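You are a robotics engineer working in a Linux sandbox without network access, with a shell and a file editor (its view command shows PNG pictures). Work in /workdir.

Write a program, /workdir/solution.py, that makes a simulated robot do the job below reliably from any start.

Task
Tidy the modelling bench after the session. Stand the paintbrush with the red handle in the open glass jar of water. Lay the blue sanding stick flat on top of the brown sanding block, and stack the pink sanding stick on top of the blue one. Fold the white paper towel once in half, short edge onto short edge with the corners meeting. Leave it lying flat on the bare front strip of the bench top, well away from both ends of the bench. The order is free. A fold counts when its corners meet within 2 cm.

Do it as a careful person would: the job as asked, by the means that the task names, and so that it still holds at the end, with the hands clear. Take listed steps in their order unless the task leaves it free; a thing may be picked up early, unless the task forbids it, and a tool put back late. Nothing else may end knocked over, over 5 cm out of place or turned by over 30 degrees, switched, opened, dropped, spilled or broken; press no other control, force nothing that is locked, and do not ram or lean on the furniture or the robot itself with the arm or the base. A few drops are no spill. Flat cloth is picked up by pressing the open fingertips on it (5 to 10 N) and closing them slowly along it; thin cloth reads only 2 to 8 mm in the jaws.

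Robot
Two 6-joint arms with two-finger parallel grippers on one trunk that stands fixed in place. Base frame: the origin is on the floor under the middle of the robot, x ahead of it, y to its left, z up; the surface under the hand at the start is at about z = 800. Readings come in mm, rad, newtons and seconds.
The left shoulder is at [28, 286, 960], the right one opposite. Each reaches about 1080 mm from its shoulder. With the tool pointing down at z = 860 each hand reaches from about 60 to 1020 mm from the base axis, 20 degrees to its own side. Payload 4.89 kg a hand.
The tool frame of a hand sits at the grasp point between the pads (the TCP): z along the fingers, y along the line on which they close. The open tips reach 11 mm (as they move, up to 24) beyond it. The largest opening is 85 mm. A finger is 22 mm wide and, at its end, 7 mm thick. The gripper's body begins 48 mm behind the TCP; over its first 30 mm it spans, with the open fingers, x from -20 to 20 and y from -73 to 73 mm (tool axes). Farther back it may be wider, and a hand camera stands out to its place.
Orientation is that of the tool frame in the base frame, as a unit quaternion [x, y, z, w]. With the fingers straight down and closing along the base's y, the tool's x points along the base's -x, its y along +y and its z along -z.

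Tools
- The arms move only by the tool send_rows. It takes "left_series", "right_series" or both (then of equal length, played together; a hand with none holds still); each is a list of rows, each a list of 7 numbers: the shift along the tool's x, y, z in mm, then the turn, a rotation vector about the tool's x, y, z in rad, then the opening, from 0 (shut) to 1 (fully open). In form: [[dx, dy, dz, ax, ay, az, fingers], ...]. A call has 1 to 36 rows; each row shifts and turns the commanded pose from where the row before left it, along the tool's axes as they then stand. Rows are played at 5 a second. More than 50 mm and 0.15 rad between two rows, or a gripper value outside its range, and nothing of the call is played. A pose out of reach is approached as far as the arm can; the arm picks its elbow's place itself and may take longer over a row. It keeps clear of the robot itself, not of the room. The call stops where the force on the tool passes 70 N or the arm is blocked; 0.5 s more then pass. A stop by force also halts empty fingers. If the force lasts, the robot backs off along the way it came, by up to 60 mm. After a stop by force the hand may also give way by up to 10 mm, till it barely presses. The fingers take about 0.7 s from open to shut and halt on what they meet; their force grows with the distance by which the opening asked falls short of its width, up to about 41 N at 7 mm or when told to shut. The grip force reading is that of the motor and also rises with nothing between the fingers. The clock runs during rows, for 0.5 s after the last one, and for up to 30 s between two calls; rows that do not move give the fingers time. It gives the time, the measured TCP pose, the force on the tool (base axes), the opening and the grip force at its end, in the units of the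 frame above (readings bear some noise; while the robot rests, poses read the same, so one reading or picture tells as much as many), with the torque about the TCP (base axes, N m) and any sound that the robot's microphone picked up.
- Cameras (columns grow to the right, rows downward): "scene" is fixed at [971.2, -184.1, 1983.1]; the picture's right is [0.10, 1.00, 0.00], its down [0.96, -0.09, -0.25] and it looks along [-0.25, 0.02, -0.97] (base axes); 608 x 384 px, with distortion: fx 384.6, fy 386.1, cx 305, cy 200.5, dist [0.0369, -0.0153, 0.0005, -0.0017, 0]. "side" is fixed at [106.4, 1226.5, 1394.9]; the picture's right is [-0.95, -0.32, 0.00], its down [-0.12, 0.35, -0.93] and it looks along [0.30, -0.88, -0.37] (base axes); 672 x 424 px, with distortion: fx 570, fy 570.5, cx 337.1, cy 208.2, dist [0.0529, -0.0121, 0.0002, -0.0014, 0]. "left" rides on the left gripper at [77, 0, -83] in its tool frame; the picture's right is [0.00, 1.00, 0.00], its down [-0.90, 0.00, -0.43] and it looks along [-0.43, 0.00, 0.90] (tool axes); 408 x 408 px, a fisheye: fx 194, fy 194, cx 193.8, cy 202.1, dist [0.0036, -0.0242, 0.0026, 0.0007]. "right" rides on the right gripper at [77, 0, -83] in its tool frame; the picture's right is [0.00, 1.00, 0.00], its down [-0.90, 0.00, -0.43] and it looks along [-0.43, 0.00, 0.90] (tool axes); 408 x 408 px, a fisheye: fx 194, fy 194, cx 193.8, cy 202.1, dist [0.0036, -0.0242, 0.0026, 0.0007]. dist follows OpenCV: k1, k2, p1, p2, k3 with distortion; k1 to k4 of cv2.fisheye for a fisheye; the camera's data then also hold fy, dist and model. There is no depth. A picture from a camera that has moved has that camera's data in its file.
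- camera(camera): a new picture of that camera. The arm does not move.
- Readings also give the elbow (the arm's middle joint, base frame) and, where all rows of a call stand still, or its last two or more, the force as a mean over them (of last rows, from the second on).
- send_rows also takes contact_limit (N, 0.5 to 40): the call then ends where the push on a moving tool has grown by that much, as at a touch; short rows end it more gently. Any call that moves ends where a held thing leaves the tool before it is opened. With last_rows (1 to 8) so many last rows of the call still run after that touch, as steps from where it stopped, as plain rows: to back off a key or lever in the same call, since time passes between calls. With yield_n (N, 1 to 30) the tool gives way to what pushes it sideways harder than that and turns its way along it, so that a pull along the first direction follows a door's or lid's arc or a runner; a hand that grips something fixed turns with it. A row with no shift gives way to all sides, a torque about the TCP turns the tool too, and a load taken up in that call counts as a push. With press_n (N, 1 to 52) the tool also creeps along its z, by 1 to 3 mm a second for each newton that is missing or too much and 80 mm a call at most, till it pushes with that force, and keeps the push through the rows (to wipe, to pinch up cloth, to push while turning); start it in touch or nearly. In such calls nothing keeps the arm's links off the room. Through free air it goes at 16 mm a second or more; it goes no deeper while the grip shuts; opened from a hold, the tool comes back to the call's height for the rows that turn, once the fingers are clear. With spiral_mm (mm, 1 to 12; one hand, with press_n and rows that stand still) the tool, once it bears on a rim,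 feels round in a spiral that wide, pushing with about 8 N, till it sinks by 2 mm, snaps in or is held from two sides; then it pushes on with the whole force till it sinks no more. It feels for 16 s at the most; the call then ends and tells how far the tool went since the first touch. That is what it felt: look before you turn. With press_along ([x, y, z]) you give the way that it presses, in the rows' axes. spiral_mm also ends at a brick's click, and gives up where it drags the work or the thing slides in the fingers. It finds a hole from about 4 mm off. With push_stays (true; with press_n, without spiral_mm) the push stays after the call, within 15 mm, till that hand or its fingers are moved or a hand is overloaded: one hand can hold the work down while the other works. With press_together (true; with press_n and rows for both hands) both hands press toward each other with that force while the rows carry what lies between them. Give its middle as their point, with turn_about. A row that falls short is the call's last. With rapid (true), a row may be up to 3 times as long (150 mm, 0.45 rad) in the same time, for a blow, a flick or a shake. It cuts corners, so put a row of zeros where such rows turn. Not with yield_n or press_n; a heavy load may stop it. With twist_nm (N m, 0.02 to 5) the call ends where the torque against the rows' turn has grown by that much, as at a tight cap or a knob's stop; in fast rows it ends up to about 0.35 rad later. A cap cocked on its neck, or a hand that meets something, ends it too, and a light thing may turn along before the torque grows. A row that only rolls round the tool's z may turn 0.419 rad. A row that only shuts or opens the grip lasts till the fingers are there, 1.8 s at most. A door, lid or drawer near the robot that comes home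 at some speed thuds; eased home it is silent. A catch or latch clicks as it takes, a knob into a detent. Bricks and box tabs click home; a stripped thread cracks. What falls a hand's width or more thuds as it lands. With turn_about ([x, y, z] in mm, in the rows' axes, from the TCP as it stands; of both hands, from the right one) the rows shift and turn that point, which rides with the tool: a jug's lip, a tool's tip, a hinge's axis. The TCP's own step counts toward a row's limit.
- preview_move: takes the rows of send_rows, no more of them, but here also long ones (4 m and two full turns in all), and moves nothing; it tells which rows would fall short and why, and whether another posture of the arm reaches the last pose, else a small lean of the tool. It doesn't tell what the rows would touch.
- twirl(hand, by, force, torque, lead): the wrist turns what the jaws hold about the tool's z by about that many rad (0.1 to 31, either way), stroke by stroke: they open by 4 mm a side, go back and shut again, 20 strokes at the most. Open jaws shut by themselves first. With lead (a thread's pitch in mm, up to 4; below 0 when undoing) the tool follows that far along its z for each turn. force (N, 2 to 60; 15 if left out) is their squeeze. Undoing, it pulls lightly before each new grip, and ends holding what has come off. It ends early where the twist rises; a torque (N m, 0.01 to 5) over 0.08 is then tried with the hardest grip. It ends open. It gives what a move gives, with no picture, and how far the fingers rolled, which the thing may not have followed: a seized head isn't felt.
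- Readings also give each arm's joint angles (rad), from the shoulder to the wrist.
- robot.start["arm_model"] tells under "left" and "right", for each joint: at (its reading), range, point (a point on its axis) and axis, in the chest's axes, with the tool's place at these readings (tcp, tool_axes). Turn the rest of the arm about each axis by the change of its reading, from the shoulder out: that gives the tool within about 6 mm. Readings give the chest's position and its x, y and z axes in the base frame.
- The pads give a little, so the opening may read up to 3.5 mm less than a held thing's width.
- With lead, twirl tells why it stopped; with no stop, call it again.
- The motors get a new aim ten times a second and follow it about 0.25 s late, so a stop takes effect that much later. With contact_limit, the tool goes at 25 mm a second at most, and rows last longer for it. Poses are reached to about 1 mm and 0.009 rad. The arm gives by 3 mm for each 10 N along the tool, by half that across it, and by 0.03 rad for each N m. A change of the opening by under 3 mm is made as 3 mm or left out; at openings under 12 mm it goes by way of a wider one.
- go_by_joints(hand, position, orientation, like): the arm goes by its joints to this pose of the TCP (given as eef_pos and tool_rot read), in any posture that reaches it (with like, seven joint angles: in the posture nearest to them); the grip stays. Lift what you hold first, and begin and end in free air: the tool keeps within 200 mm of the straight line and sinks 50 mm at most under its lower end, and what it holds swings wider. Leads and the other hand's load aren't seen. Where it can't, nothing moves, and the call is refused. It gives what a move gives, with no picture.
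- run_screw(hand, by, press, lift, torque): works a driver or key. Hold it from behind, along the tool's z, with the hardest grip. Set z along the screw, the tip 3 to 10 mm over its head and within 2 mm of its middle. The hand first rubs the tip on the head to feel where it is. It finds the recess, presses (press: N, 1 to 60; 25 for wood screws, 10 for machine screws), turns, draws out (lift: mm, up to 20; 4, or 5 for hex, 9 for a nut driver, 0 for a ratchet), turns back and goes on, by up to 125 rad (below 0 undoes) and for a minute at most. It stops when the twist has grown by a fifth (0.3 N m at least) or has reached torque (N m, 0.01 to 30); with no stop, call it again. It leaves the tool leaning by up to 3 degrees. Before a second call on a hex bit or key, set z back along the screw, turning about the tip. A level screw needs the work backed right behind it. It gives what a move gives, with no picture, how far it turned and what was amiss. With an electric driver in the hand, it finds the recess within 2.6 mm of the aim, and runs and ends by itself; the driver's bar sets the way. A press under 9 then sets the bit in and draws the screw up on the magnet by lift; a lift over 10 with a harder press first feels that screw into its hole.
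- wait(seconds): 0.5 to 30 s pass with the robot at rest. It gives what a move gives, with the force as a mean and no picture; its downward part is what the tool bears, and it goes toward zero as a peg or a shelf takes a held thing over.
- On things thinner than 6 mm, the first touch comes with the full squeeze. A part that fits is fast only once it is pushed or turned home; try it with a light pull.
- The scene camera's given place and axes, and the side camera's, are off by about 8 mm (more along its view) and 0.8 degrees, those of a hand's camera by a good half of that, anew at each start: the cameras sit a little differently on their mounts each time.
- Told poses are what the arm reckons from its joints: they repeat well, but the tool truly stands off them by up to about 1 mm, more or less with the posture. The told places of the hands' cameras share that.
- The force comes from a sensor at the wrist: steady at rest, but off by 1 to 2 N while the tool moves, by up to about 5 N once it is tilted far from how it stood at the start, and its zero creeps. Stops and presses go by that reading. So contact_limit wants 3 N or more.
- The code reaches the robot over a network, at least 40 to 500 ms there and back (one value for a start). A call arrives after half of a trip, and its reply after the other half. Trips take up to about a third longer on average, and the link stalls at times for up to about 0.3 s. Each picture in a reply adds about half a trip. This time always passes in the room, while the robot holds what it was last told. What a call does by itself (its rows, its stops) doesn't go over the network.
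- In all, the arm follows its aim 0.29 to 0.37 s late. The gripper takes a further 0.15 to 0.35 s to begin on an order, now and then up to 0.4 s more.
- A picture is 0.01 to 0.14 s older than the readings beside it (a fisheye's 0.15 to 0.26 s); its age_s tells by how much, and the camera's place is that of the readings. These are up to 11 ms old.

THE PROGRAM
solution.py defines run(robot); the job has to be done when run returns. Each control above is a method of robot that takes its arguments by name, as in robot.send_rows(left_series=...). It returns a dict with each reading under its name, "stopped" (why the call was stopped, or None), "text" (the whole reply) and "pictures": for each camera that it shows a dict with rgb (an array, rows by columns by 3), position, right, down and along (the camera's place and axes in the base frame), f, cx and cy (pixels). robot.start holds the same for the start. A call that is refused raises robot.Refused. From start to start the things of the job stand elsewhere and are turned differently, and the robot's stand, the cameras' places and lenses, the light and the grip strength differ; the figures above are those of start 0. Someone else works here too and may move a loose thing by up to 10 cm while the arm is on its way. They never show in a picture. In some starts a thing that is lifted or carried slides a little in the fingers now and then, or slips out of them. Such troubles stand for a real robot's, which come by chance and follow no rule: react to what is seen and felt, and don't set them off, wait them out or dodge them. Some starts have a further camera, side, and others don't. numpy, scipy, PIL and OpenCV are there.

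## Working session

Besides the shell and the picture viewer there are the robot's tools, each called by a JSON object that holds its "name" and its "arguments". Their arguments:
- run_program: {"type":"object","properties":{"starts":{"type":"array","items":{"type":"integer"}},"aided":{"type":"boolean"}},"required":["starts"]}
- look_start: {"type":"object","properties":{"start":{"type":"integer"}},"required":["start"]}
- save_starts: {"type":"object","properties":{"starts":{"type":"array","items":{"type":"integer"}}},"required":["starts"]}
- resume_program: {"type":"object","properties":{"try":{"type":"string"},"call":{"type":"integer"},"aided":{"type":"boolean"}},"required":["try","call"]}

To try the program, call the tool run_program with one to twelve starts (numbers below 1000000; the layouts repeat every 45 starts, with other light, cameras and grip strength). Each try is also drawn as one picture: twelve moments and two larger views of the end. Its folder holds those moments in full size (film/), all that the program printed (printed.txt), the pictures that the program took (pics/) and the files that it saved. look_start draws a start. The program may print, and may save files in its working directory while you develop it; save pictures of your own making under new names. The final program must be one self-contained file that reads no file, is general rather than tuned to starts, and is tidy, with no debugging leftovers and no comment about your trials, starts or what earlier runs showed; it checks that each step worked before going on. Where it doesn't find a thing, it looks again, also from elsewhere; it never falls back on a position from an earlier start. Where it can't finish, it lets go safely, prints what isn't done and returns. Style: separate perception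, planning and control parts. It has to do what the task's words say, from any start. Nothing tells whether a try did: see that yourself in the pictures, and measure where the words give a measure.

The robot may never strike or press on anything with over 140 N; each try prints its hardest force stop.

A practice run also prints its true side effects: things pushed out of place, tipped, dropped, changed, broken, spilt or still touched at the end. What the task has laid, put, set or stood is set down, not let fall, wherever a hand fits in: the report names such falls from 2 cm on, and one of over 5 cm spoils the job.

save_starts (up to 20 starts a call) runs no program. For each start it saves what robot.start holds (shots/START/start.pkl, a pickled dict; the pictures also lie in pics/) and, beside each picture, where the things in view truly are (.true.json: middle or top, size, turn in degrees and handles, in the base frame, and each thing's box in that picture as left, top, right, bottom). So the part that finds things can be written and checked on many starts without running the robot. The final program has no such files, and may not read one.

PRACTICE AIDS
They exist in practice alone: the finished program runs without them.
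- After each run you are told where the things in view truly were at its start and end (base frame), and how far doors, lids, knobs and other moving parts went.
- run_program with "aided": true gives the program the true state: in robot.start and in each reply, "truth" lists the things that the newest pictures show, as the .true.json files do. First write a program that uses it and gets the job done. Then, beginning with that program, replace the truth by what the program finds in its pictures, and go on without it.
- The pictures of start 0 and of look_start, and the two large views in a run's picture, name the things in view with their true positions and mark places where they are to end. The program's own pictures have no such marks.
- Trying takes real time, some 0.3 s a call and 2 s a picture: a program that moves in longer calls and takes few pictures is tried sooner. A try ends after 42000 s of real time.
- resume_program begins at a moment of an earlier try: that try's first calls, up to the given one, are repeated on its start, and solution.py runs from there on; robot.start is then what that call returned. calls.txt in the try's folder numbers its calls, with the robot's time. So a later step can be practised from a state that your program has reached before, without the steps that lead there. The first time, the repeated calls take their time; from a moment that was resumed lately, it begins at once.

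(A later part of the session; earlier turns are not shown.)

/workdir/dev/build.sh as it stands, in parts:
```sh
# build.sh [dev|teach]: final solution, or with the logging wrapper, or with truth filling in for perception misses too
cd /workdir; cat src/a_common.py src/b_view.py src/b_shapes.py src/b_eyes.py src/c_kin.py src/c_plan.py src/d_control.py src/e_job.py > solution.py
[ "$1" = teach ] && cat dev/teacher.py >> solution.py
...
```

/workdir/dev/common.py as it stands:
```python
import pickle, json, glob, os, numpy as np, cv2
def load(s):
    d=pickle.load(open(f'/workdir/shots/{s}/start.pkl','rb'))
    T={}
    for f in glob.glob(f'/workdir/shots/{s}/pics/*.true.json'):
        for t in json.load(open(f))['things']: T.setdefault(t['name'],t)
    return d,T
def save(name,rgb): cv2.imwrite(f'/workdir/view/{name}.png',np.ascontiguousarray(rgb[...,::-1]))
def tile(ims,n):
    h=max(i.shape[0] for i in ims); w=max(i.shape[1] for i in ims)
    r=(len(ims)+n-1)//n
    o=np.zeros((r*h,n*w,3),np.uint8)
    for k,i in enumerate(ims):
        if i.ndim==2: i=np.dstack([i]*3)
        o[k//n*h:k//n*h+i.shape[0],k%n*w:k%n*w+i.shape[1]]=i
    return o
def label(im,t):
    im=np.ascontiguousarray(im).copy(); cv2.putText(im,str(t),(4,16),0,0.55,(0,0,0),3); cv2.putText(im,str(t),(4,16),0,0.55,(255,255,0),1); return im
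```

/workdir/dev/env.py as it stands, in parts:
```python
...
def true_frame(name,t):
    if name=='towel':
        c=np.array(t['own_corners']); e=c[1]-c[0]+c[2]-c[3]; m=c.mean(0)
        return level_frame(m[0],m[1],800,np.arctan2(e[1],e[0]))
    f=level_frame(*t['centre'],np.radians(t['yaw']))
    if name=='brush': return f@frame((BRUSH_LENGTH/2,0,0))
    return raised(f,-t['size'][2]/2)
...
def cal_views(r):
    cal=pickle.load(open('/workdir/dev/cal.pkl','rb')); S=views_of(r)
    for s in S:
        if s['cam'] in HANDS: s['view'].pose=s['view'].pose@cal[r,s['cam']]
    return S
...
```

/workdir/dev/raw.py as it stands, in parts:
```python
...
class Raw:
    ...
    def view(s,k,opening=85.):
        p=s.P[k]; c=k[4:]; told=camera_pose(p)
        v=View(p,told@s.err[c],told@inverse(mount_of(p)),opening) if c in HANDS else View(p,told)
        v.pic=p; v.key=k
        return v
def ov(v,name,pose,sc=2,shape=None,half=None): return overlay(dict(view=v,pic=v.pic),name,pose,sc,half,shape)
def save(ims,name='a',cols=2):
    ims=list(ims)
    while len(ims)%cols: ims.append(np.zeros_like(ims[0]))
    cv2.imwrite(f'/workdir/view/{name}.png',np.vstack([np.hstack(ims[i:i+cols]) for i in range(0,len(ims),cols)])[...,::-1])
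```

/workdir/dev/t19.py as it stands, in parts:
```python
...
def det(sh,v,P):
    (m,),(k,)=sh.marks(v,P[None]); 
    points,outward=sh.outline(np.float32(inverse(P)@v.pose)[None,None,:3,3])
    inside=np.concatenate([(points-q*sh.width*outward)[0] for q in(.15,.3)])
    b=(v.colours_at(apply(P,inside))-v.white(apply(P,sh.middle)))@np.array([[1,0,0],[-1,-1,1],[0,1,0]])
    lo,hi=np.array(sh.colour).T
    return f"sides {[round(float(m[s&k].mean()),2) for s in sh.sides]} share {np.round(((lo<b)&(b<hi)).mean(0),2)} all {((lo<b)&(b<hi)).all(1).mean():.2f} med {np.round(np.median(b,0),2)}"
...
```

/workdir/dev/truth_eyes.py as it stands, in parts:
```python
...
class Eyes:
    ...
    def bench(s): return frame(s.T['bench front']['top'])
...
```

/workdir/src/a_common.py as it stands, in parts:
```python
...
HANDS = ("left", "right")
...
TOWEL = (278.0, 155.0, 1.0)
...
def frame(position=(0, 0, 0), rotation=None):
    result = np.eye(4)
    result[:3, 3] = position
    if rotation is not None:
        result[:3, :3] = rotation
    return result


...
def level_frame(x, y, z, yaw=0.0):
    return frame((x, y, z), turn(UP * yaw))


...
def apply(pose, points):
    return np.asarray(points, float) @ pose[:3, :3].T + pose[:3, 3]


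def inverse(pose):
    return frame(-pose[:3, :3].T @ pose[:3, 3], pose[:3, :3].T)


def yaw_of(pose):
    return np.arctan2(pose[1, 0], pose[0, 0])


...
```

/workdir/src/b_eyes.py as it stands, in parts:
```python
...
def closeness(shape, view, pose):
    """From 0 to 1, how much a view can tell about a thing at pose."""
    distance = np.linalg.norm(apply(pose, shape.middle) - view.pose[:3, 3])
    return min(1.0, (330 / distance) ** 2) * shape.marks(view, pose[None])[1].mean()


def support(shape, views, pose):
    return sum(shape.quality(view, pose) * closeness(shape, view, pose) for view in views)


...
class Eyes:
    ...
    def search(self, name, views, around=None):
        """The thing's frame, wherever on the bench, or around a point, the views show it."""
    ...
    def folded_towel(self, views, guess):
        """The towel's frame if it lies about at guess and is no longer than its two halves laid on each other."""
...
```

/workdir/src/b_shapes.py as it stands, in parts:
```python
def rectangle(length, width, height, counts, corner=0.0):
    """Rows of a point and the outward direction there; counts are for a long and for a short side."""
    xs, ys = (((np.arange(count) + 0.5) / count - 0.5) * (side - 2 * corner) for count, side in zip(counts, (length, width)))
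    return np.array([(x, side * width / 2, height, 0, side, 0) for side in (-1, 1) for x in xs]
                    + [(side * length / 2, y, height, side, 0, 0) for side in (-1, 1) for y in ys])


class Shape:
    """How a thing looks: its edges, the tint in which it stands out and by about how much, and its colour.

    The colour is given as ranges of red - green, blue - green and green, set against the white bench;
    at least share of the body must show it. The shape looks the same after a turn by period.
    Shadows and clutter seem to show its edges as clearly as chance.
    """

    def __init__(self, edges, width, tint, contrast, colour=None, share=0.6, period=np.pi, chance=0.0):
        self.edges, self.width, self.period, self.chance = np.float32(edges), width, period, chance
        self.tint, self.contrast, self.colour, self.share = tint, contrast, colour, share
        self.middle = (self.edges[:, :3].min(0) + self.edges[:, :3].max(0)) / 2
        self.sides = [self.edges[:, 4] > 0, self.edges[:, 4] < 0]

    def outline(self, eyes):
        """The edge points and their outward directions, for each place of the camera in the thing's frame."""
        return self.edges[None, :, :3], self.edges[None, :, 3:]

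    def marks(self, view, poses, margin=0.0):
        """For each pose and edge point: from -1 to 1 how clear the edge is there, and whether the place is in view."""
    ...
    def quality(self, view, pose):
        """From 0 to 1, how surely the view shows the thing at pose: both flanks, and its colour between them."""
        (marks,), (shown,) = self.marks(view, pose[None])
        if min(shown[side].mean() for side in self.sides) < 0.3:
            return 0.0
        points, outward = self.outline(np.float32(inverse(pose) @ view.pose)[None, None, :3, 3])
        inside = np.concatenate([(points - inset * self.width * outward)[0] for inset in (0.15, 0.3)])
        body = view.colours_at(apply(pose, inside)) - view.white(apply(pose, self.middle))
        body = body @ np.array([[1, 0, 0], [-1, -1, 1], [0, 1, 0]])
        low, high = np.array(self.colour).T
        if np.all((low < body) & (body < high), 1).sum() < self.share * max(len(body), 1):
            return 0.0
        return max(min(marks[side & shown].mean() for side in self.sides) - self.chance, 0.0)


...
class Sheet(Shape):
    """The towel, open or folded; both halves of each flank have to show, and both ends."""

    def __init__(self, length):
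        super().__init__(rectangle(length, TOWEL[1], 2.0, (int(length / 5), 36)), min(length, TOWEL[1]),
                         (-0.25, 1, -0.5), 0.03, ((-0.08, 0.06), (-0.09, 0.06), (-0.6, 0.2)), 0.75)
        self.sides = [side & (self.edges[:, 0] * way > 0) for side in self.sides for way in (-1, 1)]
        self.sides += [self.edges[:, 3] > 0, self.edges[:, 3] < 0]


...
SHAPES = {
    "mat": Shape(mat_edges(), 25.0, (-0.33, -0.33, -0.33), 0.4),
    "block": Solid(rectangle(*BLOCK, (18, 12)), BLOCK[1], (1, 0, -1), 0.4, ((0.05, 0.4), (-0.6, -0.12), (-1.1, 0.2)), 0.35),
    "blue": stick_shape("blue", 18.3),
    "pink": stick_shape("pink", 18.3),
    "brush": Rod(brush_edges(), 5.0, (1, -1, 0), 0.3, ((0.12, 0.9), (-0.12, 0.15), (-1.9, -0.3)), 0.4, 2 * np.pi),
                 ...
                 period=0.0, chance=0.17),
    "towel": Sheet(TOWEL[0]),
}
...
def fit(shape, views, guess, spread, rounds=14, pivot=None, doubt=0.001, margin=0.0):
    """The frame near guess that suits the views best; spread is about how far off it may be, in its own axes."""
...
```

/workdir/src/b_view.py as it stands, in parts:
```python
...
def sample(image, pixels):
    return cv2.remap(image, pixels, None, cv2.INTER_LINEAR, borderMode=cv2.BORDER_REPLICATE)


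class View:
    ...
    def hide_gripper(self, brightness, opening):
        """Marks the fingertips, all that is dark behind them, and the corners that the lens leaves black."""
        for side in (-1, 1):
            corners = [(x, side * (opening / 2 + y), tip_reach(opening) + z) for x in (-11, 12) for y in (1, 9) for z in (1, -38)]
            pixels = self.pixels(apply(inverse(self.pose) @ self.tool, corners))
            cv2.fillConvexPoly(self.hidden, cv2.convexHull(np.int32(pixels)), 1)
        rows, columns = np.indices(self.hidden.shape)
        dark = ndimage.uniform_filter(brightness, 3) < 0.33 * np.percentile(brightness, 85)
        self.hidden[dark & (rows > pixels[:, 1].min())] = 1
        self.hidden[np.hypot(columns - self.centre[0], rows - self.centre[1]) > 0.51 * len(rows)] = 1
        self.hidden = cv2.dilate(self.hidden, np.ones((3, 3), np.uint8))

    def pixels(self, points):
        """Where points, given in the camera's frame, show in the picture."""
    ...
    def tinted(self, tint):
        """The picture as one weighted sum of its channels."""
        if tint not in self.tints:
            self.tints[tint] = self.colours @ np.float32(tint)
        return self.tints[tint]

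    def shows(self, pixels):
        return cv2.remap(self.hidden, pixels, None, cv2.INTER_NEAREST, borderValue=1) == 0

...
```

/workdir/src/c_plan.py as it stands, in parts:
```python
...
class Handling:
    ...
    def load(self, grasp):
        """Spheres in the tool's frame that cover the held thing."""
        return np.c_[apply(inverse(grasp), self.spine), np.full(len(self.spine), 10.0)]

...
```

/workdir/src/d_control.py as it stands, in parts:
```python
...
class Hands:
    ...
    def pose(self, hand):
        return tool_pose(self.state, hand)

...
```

View /workdir/view/a.png

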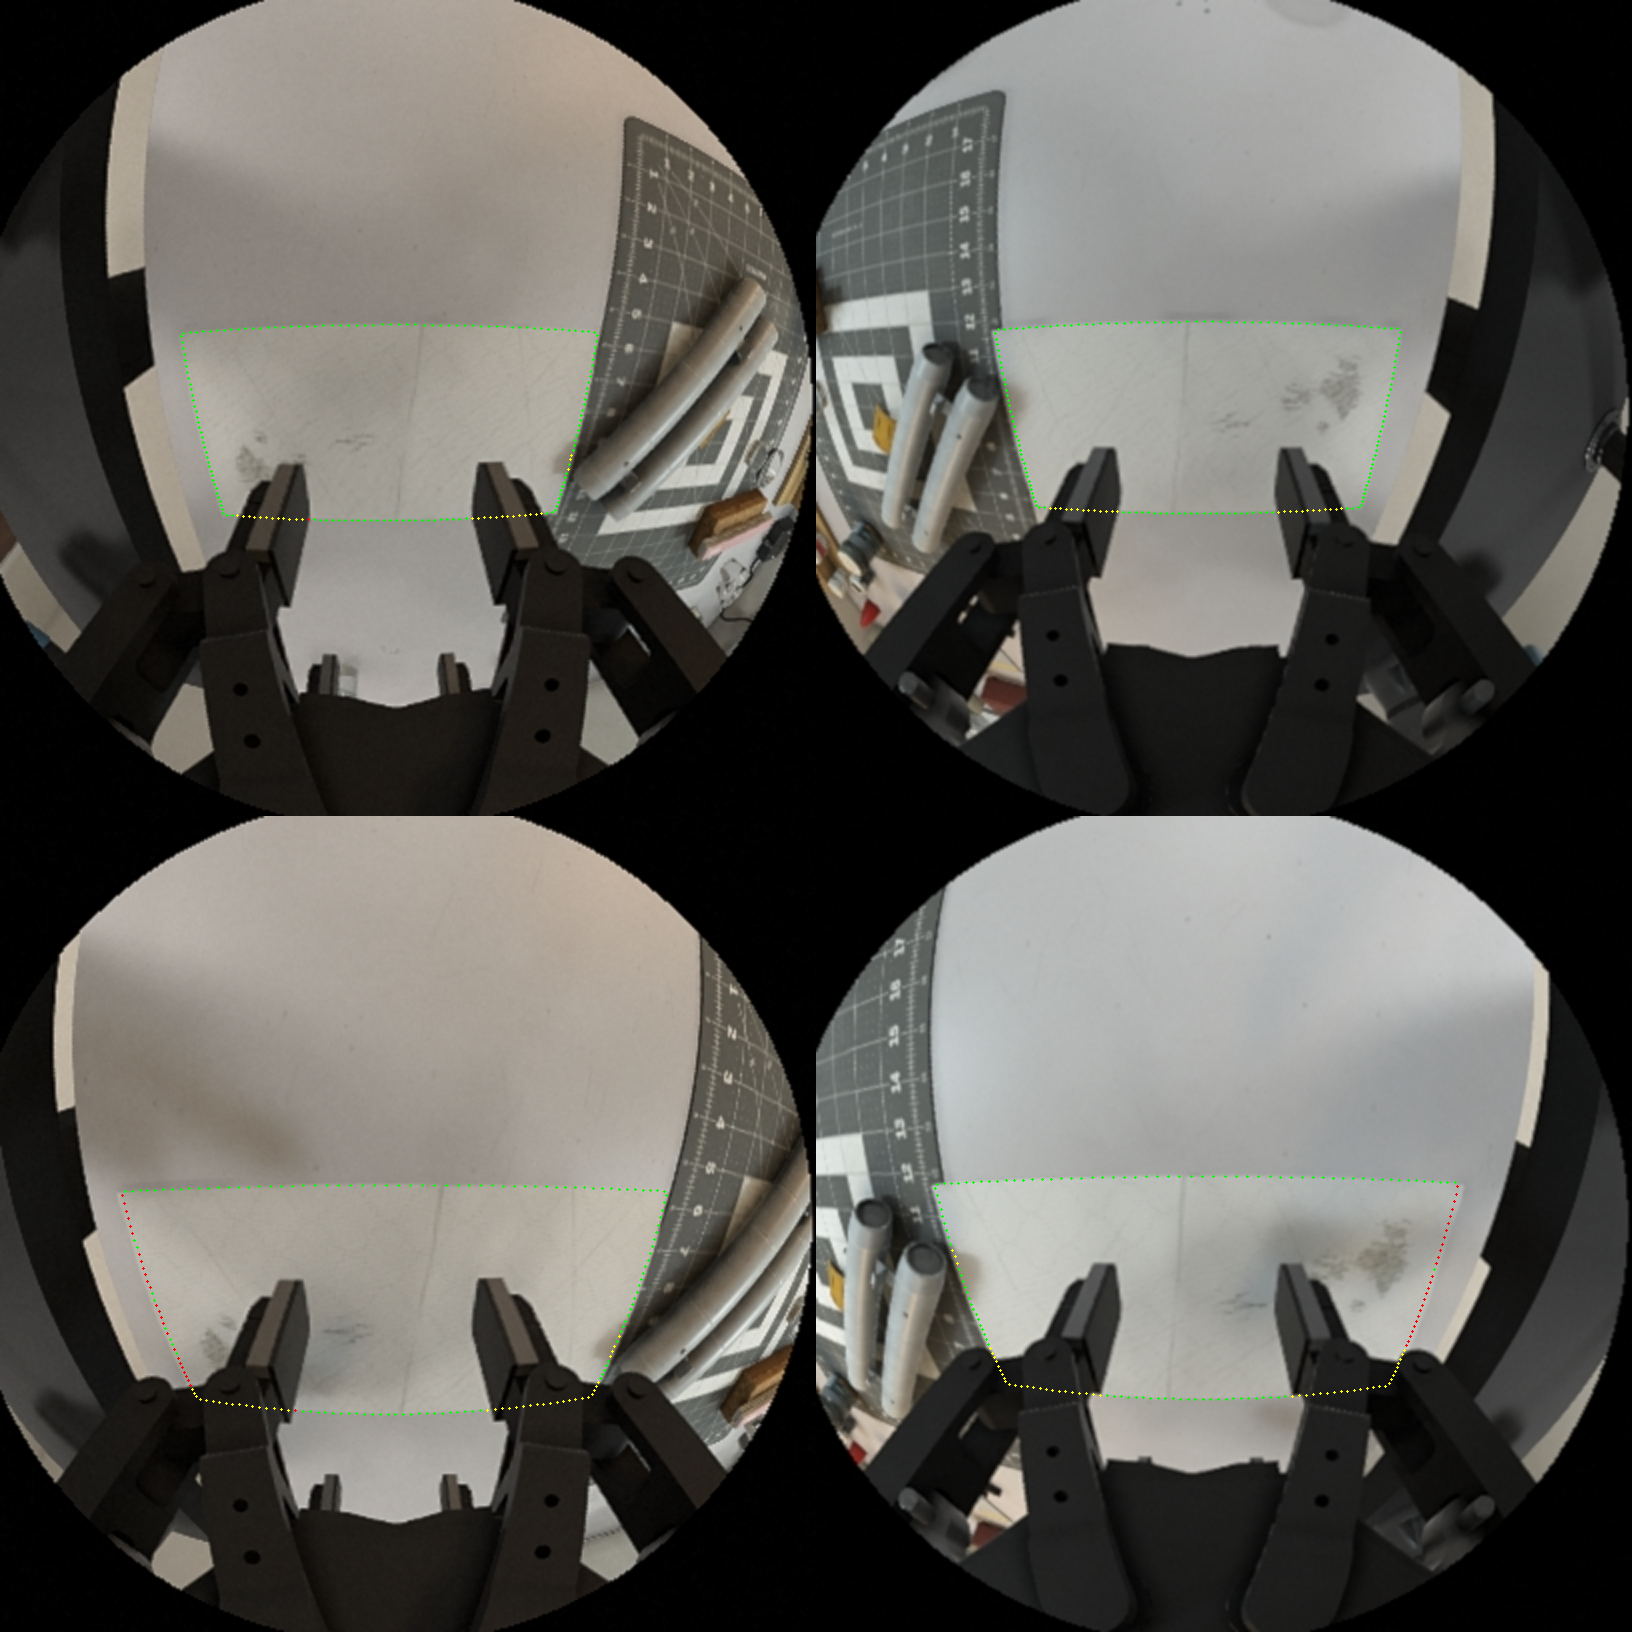

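```bash
cd /workdir/dev; cat > t54.py <<'E'
from raw import *
R=Raw('024_start2051')
T=level_frame(420,0,800,np.radians(3.5)); sh=SHAPES['towel']; ims=[]
for ks in (('076_left','077_right'),('079_left','080_right')):
    V=[R.view(k,52) for k in ks]
    P=fit(sh,V,T,(6,5,0,0,0,.05))
    for v in V:
        for name,x0 in (('near',-139),('far',139)):
            ys=np.linspace(-60,60,40); xs=x0+np.arange(-6,7,1.5)
            im=v.tinted(sh.tint); prof=[]
            for x in xs:
                px=v.pixels(apply(inverse(v.pose)@P,[(x,y,2) for y in ys])[None]); prof.append(np.mean(sample(im,px)[v.shows(px)]))
            print(v.key,name,np.round((np.array(prof)-prof[4])*100,1))
        for m in (0,1.5,2,3,4):
            (mk,),(s,)=sh.marks(v,P[None],m); print('   margin',m,[round(float(mk[d&s].mean()),2) for d in sh.sides])
E
python t54.py
```

```text
076_left near [-2.2 -2.  -1.6 -0.8  0.   0.5  0.7  0.8  0.9]
076_left far [  2.6   2.4   2.1   1.6   0.   -3.7  -7.9 -11.8 -13.3]
   margin 0 [0.72, 0.67, 0.45, 0.65, 0.98, 0.48]
   margin 1.5 [0.72, 0.67, 0.45, 0.65, 0.98, 0.48]
   margin 2 [0.76, 0.71, 0.45, 0.65, 0.99, 0.49]
   margin 3 [0.83, 0.78, 0.53, 0.74, 1.0, 0.62]
   margin 4 [0.85, 0.8, 0.59, 0.78, 1.0, 0.7]
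077_right near [-1.9 -1.8 -1.4 -0.8  0.   0.6  0.8  0.9  0.9]
077_right far [  1.8   1.6   1.3   0.9   0.   -2.4  -6.7 -12.2 -16.2]
   margin 0 [0.62, 0.54, 0.73, 0.73, 0.9, 0.52]
   margin 1.5 [0.62, 0.54, 0.73, 0.73, 0.9, 0.52]
   margin 2 [0.62, 0.54, 0.78, 0.77, 0.9, 0.52]
   margin 3 [0.72, 0.63, 0.85, 0.85, 0.98, 0.64]
   margin 4 [0.78, 0.7, 0.87, 0.87, 1.0, 0.7]
079_left near [-2.8 -2.2 -1.3 -0.4  0.   0.1  0.1  0.1  0.1]
079_left far [  2.4   2.3   2.1   1.6   0.   -3.5  -8.2 -11.4 -12.6]
   margin 0 [0.75, 0.56, 0.45, 0.53, 0.96, 0.14]
   margin 1.5 [0.8, 0.61, 0.45, 0.53, 0.96, 0.15]
   margin 2 [0.86, 0.66, 0.49, 0.58, 0.98, 0.2]
   margin 3 [0.88, 0.7, 0.6, 0.71, 1.0, 0.36]
   margin 4 [0.88, 0.7, 0.62, 0.77, 1.0, 0.52]
080_right near [-2.4 -1.9 -1.  -0.2  0.  -0.1  0.2  0.3  0.3]
080_right far [  2.7   2.5   2.2   1.6   0.   -2.6  -6.7 -11.6 -14. ]
   margin 0 [0.57, 0.49, 0.68, 0.73, 0.89, 0.14]
   margin 1.5 [0.57, 0.49, 0.73, 0.77, 0.89, 0.14]
   margin 2 [0.6, 0.52, 0.79, 0.82, 0.95, 0.18]
   margin 3 [0.73, 0.65, 0.83, 0.85, 0.99, 0.37]
   margin 4 [0.8, 0.71, 0.83, 0.85, 1.0, 0.53]
```

```bash
cd /workdir/dev; cat ../runs/024_start2044/printed.txt; python - <<'E'
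from raw import *
R=Raw('024_start2044'); print(np.round(R.eyes.bench[:3,3],1))
print(' '.join(f"{k}{tuple(np.int32(p['position']))}".replace('np.int32','').replace('(','').replace(')','').replace(' ','').replace('left','L').replace('right','R') for k,p in R.P.items() if int(k[:3])>60))
E
```

```text
the paper towel cannot be found
Not done: folding the paper towel
[594.5 -50.2 800. ]
066_L516,167,980 070_R636,168,1002 072_R636,168,948 079_R637,168,958 083_R986,-243,1023 085_R1004,-193,993 092_R1004,-192,1039 095_R898,-274,1025 097_R873,-181,1026 100_L610,139,1036 101_R624,-139,1035 103_L609,138,962 104_R625,-138,962 117_L606,139,1036 118_R605,-138,1036 122_R687,-450,1002 124_R689,-448,947 131_R689,-449,957 134_R508,-288,1013 136_R508,-288,991 146_R464,-300,985 148_R897,-273,1024 150_R873,-181,1026 153_R568,-37,1076 155_R592,49,1076 157_R583,-37,1076 160_R607,49,1075 163_L557,15,1075 165_L581,107,1075 169_R579,-210,1074 171_R559,-123,1135 173_R820,-89,1025 176_R794,3,1026 179_L559,230,1076 181_L581,322,1075 184_L831,102,1053 186_L831,214,1054 189_R832,-256,1054 191_R830,-147,1054 194_R557,-411,1136 196_R581,-324,1076 199_L832,283,1053 201_L900,390,1076 205_R872,-432,1077 207_R871,-330,1075 210_L558,446,1076 213_L583,536,1077 216_R557,-629,1076 218_R580,-539,1075 220_R532,-38,1075 223_R557,49,1077 225_R561,-301,1134 227_R587,-213,1136
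```

```bash
cd /workdir/dev; cat > t55.py <<'E'
from raw import *
R=Raw('024_start2044')
G=level_frame(619.5,0,800); ims=[]
for ks,op in ((('117_left','118_right'),70),(('153_right','155_right'),85)):
    V=[R.view(k,op) for k in ks]; print(ks,R.eyes.folded_towel(V,G) is not None)
    for d in (24,18,30,12,36,6,42):
        sh=Sheet(139-d); P=fit(sh,V,G,(10,8,0,0,0,.06))
        print(' ',d,np.round(P[:2,3]),[round(sh.quality(v,P),2) for v in V],[[round(float(m[0][s&k[0]].mean()),2) for s in sh.sides] for m,k in (sh.marks(v,P[None]) for v in V)])
        if d==18: ims+=[ov(v,'towel',P,3,sh,300) for v in V]
save(ims)
E
python t55.py
```

```text
('117_left', '118_right') True
  24 [594.  -2.] [np.float32(0.08), np.float32(0.15)] [[0.08, 0.45, 0.55, 0.57, 0.17, 0.67], [0.17, 0.41, 0.69, 0.76, 0.15, 0.72]]
  18 [600.  -2.] [np.float32(0.07), np.float32(0.18)] [[0.07, 0.44, 0.56, 0.52, 0.34, 0.58], [0.18, 0.38, 0.73, 0.69, 0.36, 0.58]]
  30 [593.  -2.] [np.float32(0.09), np.float32(0.04)] [[0.11, 0.44, 0.57, 0.56, 0.09, 0.62], [0.17, 0.5, 0.71, 0.72, 0.04, 0.63]]
  12 [600.  -1.] [np.float32(0.04), np.float32(0.29)] [[0.04, 0.55, 0.43, 0.51, 0.62, 0.68], [0.35, 0.29, 0.33, 0.68, 0.68, 0.68]]
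  36 [589.  -2.] [0.0, 0.0] [[0.1, 0.39, 0.52, 0.55, -0.09, 0.69], [0.25, 0.53, 0.52, 0.62, -0.04, 0.72]]
  6 [597.   1.] [np.float32(0.04), np.float32(0.09)] [[0.33, 0.66, 0.15, 0.48, 0.59, 0.04], [0.53, 0.31, 0.09, 0.54, 0.66, 0.12]]
  42 [612.   0.] [0.0, np.float32(0.01)] [[0.35, 0.68, 0.37, 0.51, 0.19, -0.02], [0.59, 0.24, 0.11, 0.65, 0.09, 0.01]]
('153_right', '155_right') False
  24 [594.  -3.] [np.float32(0.09), np.float32(0.1)] [[0.09, 0.56, 0.71, 0.75, 0.19, 0.69], [0.1, 0.58, 0.62, 0.67, 0.15, 0.7]]
  18 [599.  -3.] [np.float32(0.07), np.float32(0.08)] [[0.07, 0.58, 0.76, 0.73, 0.38, 0.66], [0.08, 0.59, 0.68, 0.64, 0.44, 0.54]]
  30 [593.  -3.] [np.float32(0.05), np.float32(0.15)] [[0.05, 0.55, 0.78, 0.72, 0.13, 0.66], [0.15, 0.49, 0.7, 0.66, 0.18, 0.56]]
  12 [599.  -0.] [np.float32(0.17), np.float32(0.17)] [[0.49, 0.66, 0.17, 0.61, 0.69, 0.63], [0.37, 0.8, 0.17, 0.6, 0.69, 0.68]]
  36 [588.  -2.] [np.float32(0.0), 0.0] [[0.1, 0.59, 0.69, 0.67, 0.0, 0.73], [0.11, 0.5, 0.58, 0.65, -0.04, 0.68]]
  6 [603.  -2.] [np.float32(0.04), 0.0] [[0.12, 0.6, 0.78, 0.63, 0.04, 0.69], [0.12, 0.62, 0.67, 0.55, -0.02, 0.68]]
  42 [585.  -3.] [np.float32(0.01), 0.0] [[0.11, 0.52, 0.69, 0.73, 0.01, 0.74], [0.11, 0.41, 0.59, 0.66, -0.0, 0.69]]
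```

View /workdir/view/a.png

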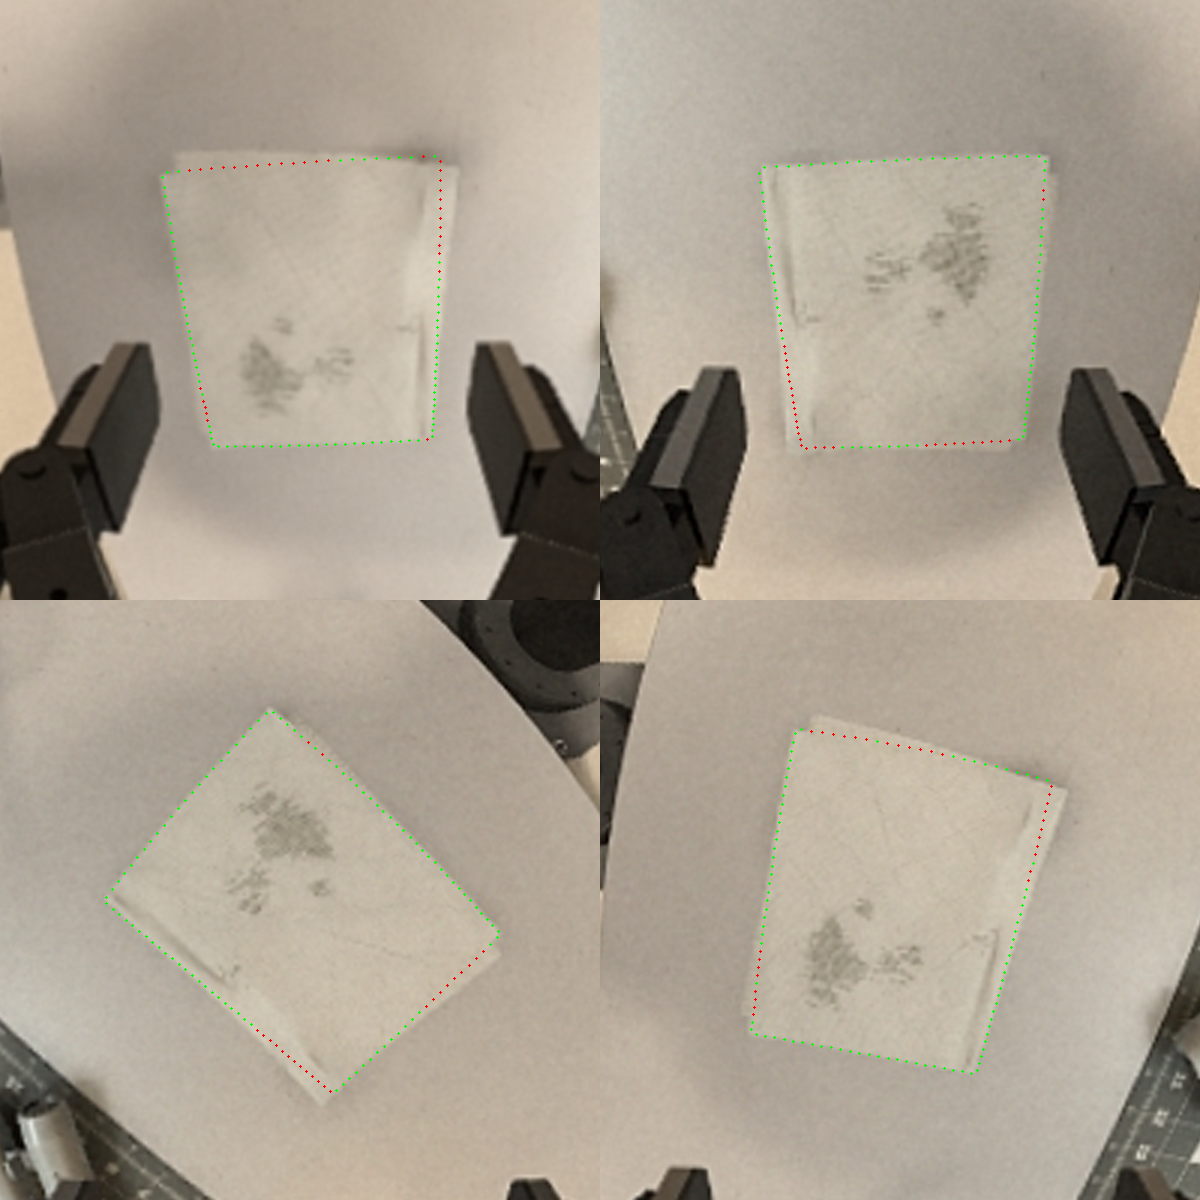

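```bash
cd /workdir/dev; cat ../runs/024_start2050/printed.txt; python - <<'E'
from raw import *
R=Raw('024_start2050'); print(np.round(R.eyes.bench[:3,3],1))
print(' '.join(f"{k}{tuple(np.int32(p['position']))}".replace('np.int32','').replace('(','').replace(')','').replace(' ','').replace('left','L').replace('right','R') for k,p in R.P.items() if 14<int(k[:3])<120))
E
```

```text
Setback: the pink sanding stick is not where it was
The bench is tidy.
[495.3 -50.3 800. ]
015_L442,329,1156 016_R445,-380,1157 020_L580,303,995 023_L579,302,940 031_L580,301,949 035_L798,-52,1007 037_L831,-115,977 044_L831,-115,1022 048_R482,-440,982 054_R473,-550,1075 056_R497,-462,1076 059_R461,-627,1077 061_R484,-541,1075 064_R460,-412,1074 066_R483,-325,1076 069_R750,-416,1075 071_R774,-330,1077 074_R459,-196,1074 076_R483,-110,1076 079_R750,-236,1075 081_R773,-150,1076 084_R731,-74,1053 086_R748,17,1076 090_L459,18,1079 092_L482,103,1077 095_L747,123,1077 097_L772,210,1077 100_L458,234,1076 102_L481,319,1077 105_L417,459,995 107_L420,458,940 114_L420,458,950 116_L795,-155,1016 118_L829,-116,986
```

```bash
cd /workdir/dev; cat > t56.py <<'E'
from raw import *
R=Raw('024_start2050'); e=R.eyes
K=[k for k in R.P if 0<int(k[:3])<17]; V=[R.view(k) for k in K if 'left' in k[4:]][:3]+[R.view(k) for k in K if 'right' in k][:3]+[R.view(k) for k in K[-2:]]
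sh=SHAPES['pink']; P=e.search('pink',V); print(np.round(P[:3,3]),np.degrees(yaw_of(P)))
T=fit(sh,V,level_frame(464,500,800,np.radians(42)),(3,3,0,0,0,.03)); ims=[]
for F in (P,T):
    print(np.round(F[:3,3]),'support',support(sh,V,F),[(v.key,round(float(sh.quality(v,F)),2),round(closeness(sh,v,F),2)) for v in V if closeness(sh,v,F)>.05])
    best=sorted(V,key=lambda v:-closeness(sh,v,F))[:2]
    for v in best: print(v.key,det(sh,v,F)); ims.append(ov(v,'pink',F,3,None,250))
ims+=[cv2.resize(R.P[k]['rgb'],(500,500)) for k in ('016_right','048_right')]
save(ims,cols=3)
E
python t56.py 2>&1 | grep -v Warn
```

```text
[ 509. -512.  800.] 110.1525642481606
[ 509. -512.  800.] support 0.3964489677902848 [('003_right', 0.47, np.float64(0.45)), ('007_right', 0.0, np.float64(0.23)), ('012_right', 0.43, np.float64(0.43)), ('016_right', 0.0, np.float64(0.76))]
016_right sides [0.89, 0.01] share [0.31 1.   0.83] all 0.30 med [ 0.07 -0.   -0.27]
003_right sides [0.53, 0.47] share [0.8 1.  0.9] all 0.73 med [ 0.12 -0.01 -0.38]
[462. 500. 800.] support 0.2752339904176051 [('002_left', 0.0, np.float64(0.17)), ('006_left', 0.34, np.float64(0.23)), ('011_left', 0.31, np.float64(0.23)), ('015_left', 0.18, np.float64(0.71))]
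015_left sides [0.18, 0.27] share [0.59 1.   0.98] all 0.59 med [ 0.07  0.01 -0.08]
011_left sides [0.31, 0.42] share [1. 1. 1.] all 1.00 med [ 0.12  0.01 -0.26]
```

View /workdir/view/a.png

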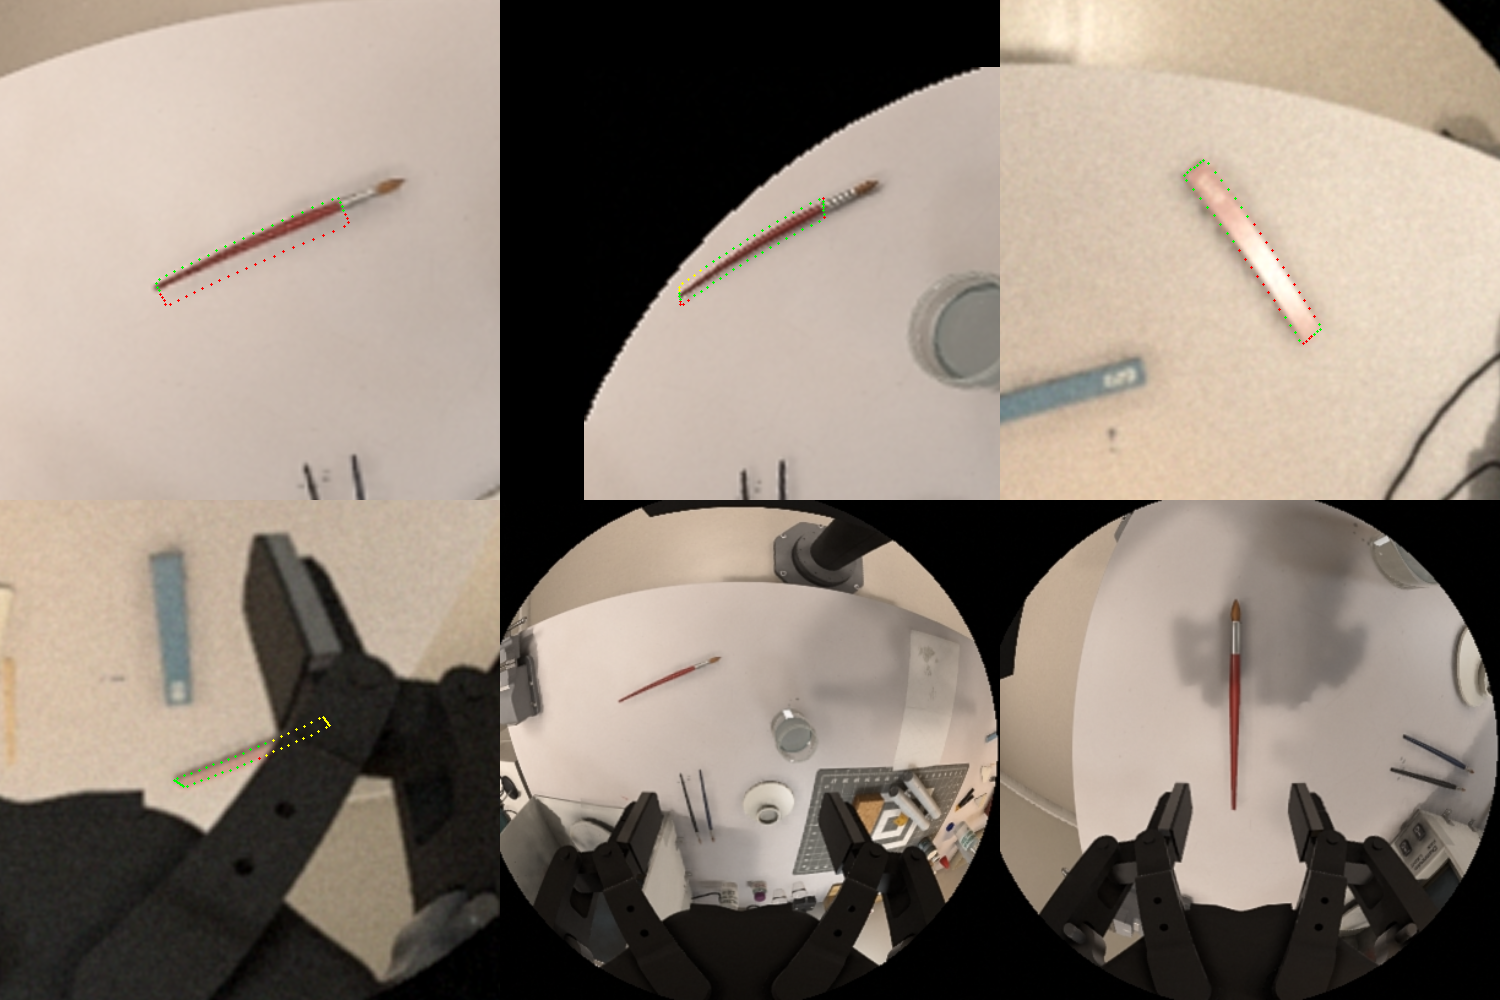

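```bash
cd /workdir/dev; cat t21.py; python - <<'E'
import pickle,os,glob
cal=pickle.load(open('cal.pkl','rb')); rs=sorted({k[0] for k in cal}); 
ok=[r for r in rs if glob.glob(f'/workdir/keep/{r}/*.png') or glob.glob(f'/workdir/runs/{r}/pics/*.png')]
print(len(rs),len(ok),[r[1:3]+':'+r[9:] for r in ok])
E
ls ../keep | wc -l; df -h /workdir | tail -1
```

```text
# search in every pair of inspection views, and the survey: found / error / false positives
from env import *
def truth_pose(n,T):
    t=T[NAMES[n]]
    if n=='towel' and t['lies_open']<.7: return None
    if n=='brush' and t['centre'][2]>860: return None
    if n=='blue' and T[NAMES['pink']]['centre'][2]==844: return None
    return true_frame(n,t)
def err(n,P,F): return np.linalg.norm(P[:3,3]-F[:3,3])+(0 if n=='jar' else 60*abs(wrap(yaw_of(P)-yaw_of(F),SHAPES[n].period)))
if __name__=='__main__':
  for r in sys.argv[1:]:
    S=[s for s in cal_views(r) if s['cam'] in HANDS and s['i']>0]; e=eyes_of(r); t0=time.time()
    o=[]
    for n in NAMES:
        P=e.search(n,[s['view'] for s in S[:8]]); o.append(f"{n} {'NONE' if P is None else round(err(n,P,truth_pose(n,S[7]['truth'])),1)}")
    print(r,'survey',*o,f'{time.time()-t0:.0f}s',flush=True)
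    pairs=[];k=8
    while k<len(S)-1:
        a,b=S[k],S[k+1]
        if a['cam']==b['cam'] and b['i']==a['i']+2 and min(x['state'][x['cam']+'_grip_width'] for x in(a,b))>80: pairs.append((a,b)); k+=1
        k+=1
    for a,b in pairs:
        place=(a['view'].tool[:3,3]+b['view'].tool[:3,3])/2; o=[]
        for n in NAMES:
            F=truth_pose(n,b['truth']); P=e.search(n,[a['view'],b['view']],place)
            d=999 if F is None else np.linalg.norm((apply(F,SHAPES[n].middle)-place)[:2])
            if P is None:
                if d<170: o.append(f'{n}:MISSED(d{d:.0f})')
            elif F is None or err(n,P,F)>8: o.append(f"{n}:FALSE{np.round(P[:3,3]).astype(int)}q{[round(float(SHAPES[n].quality(x['view'],P)),2) for x in(a,b)]}")
            else: o.append(f'{n}:{err(n,P,F):.1f}')
        print('  ',a['i'],*o,flush=True)
50 34 ['12:0', '12:10', '12:2', '12:28', '12:3', '12:5', '19:1', '19:11', '19:13', '19:14', '19:16', '19:7', '20:1047', '20:1052', '20:1053', '20:1055', '20:1059', '20:1062', '20:1065', '20:1066', '21:1067', '21:1068', '21:1069', '21:1070', '22:1071', '22:1072', '22:1073', '22:1074', '22:1075', '23:1068', '23:1069', '23:1076', '23:1077', '23:1078']
44
/dev/vda        252G  4.1G   78G   6% /
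```

```bash
cd /workdir; python - <<'E'
import re
p='src/b_shapes.py'; s=open(p).read()
s=s.replace('''    Shadows and clutter seem to show its edges as clearly as chance.
    """

    def __init__(self, edges, width, tint, contrast, colour=None, share=0.6, period=np.pi, chance=0.0):
        self.edges, self.width, self.period, self.chance = np.float32(edges), width, period, chance
''','''    Shadows and clutter seem to show its edges as clearly as chance. Its true edges may be off by leeway.
    """

    def __init__(self, edges, width, tint, contrast, colour=None, share=0.6, period=np.pi, chance=0.0, leeway=0.0):
        self.edges, self.width, self.period, self.chance, self.leeway = np.float32(edges), width, period, chance, leeway
''')
s=s.replace("(marks,), (shown,) = self.marks(view, pose[None])\n        if min(","(marks,), (shown,) = self.marks(view, pose[None], self.leeway)\n        if min(")
s=s.replace('''    def __init__(self, length):
        super().__init__(rectangle(length, TOWEL[1], 2.0, (int(length / 5), 36)), min(length, TOWEL[1]),
                         (-0.25, 1, -0.5), 0.03, ((-0.08, 0.06), (-0.09, 0.06), (-0.6, 0.2)), 0.75)''','''    def __init__(self, length, leeway):
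        super().__init__(rectangle(length, TOWEL[1], 2.0, (int(length / 5), 36)), min(length, TOWEL[1]),
                         (-0.25, 1, -0.5), 0.03, ((-0.08, 0.06), (-0.09, 0.06), (-0.6, 0.2)), 0.75, leeway=leeway)''')
s=s.replace('"towel": Sheet(TOWEL[0]),','"towel": Sheet(TOWEL[0], 5.0),')
open(p,'w').write(s)
E
cd dev; cat > t57.py <<'E'
# towel qualities at the true pose (open) and of the folded shapes, by leeway; and on wrong places
from env import *
import sys
from multiprocessing import Pool
cal=pickle.load(open('cal.pkl','rb')); rs=[r for r in sorted({k[0] for k in cal}) if glob.glob(f'/workdir/keep/{r}/*.png') or glob.glob(f'/workdir/runs/{r}/pics/*.png')]
def one(r):
    S=[s for s in cal_views(r) if s['cam'] in HANDS and s['i']>0]; o=[]
    for s in S:
        t=s['fresh'].get('paper towel')
        if not t or 'own_corners' not in t: continue
        c=np.array(t['own_corners']); v=s['view']; m=c.mean(0)
        gap=max(np.linalg.norm(c[0]-c[1]),np.linalg.norm(c[2]-c[3]))
        if gap>270: F=true_frame('towel',t); kind='open'
        elif gap<25 and t['centre'][2]<812: F=level_frame(*t['centre'][:2],800); kind='fold'
        else: continue
        if np.linalg.norm(v.pose[:2,3]-F[:2,3])>170 or v.pose[2,3]>1150: continue
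        row=[]
        if kind=='open':
            P=fit(SHAPES['towel'],[v],F,(6,5,0,0,0,.05))
            row=[Sheet(278,l).quality(v,P) for l in (0,3,5,7)]
            # wrong: folded shape anywhere on the open towel
            w=max(sh.quality(v,fit(sh,[v],F@frame((x,0,0)),(10,8,0,0,0,.06),margin=8)) for sh in (Sheet(124,8),) for x in(-70,0,70))
            # wrong: open towel 100 mm aside
            w2=max(Sheet(278,5).quality(v,fit(SHAPES['towel'],[v],F@frame(d),(6,5,0,0,0,.05))) for d in((0,100,0),(0,-60,0),(0,35,0),(-35,0,0)))
            o.append((kind,r,s['i'],*row,w,w2))
        else:
            for l in (6,8,10):
                row.append([sh.quality(v,fit(sh,[v],F,(10,8,0,0,0,.06),margin=l)) for sh in (Sheet(L,l) for L in(133,124,115,106))])
            o.append((kind,r,s['i'],gap,row))
    return o
if __name__=='__main__':
    with Pool(2) as p: O=sum(p.map(one,rs),[])
    pickle.dump(O,open('/tmp/t57.pkl','wb'))
    A=np.array([x[3:] for x in O if x[0]=='open'],float); print('open',len(A)); print(np.round(np.percentile(A,[0,2,10,50,90,98,100],axis=0),2))
    B=np.array([x[4] for x in O if x[0]=='fold'],float); print('fold',len(B)); print(np.round(np.percentile(B.reshape(len(B),-1),[0,2,10,50],axis=0),2)); print(np.round(np.percentile(B.max(2),[0,2,10,50],axis=0),2))
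E
time python t57.py 2>&1 | tail -30
```

```text
open 243
[[0.   0.   0.   0.   0.   0.  ]
 [0.   0.   0.   0.   0.   0.  ]
 [0.   0.   0.   0.   0.   0.  ]
 [0.47 0.59 0.67 0.69 0.   0.  ]
 [0.63 0.7  0.77 0.77 0.33 0.63]
 [0.66 0.74 0.79 0.79 0.46 0.75]
 [0.68 0.76 0.8  0.81 0.55 0.79]]
fold 167
[[0.   0.   0.   0.   0.   0.   0.   0.   0.   0.   0.   0.  ]
 [0.   0.   0.   0.   0.   0.   0.   0.   0.   0.   0.   0.  ]
 [0.   0.   0.   0.   0.   0.   0.   0.   0.   0.   0.   0.  ]
 [0.5  0.53 0.5  0.42 0.49 0.62 0.63 0.48 0.53 0.65 0.67 0.51]]
[[0.   0.   0.  ]
 [0.   0.   0.  ]
 [0.   0.   0.  ]
 [0.62 0.66 0.69]]
real	1m55.825s
user	3m9.746s
sys	0m1.754s
```

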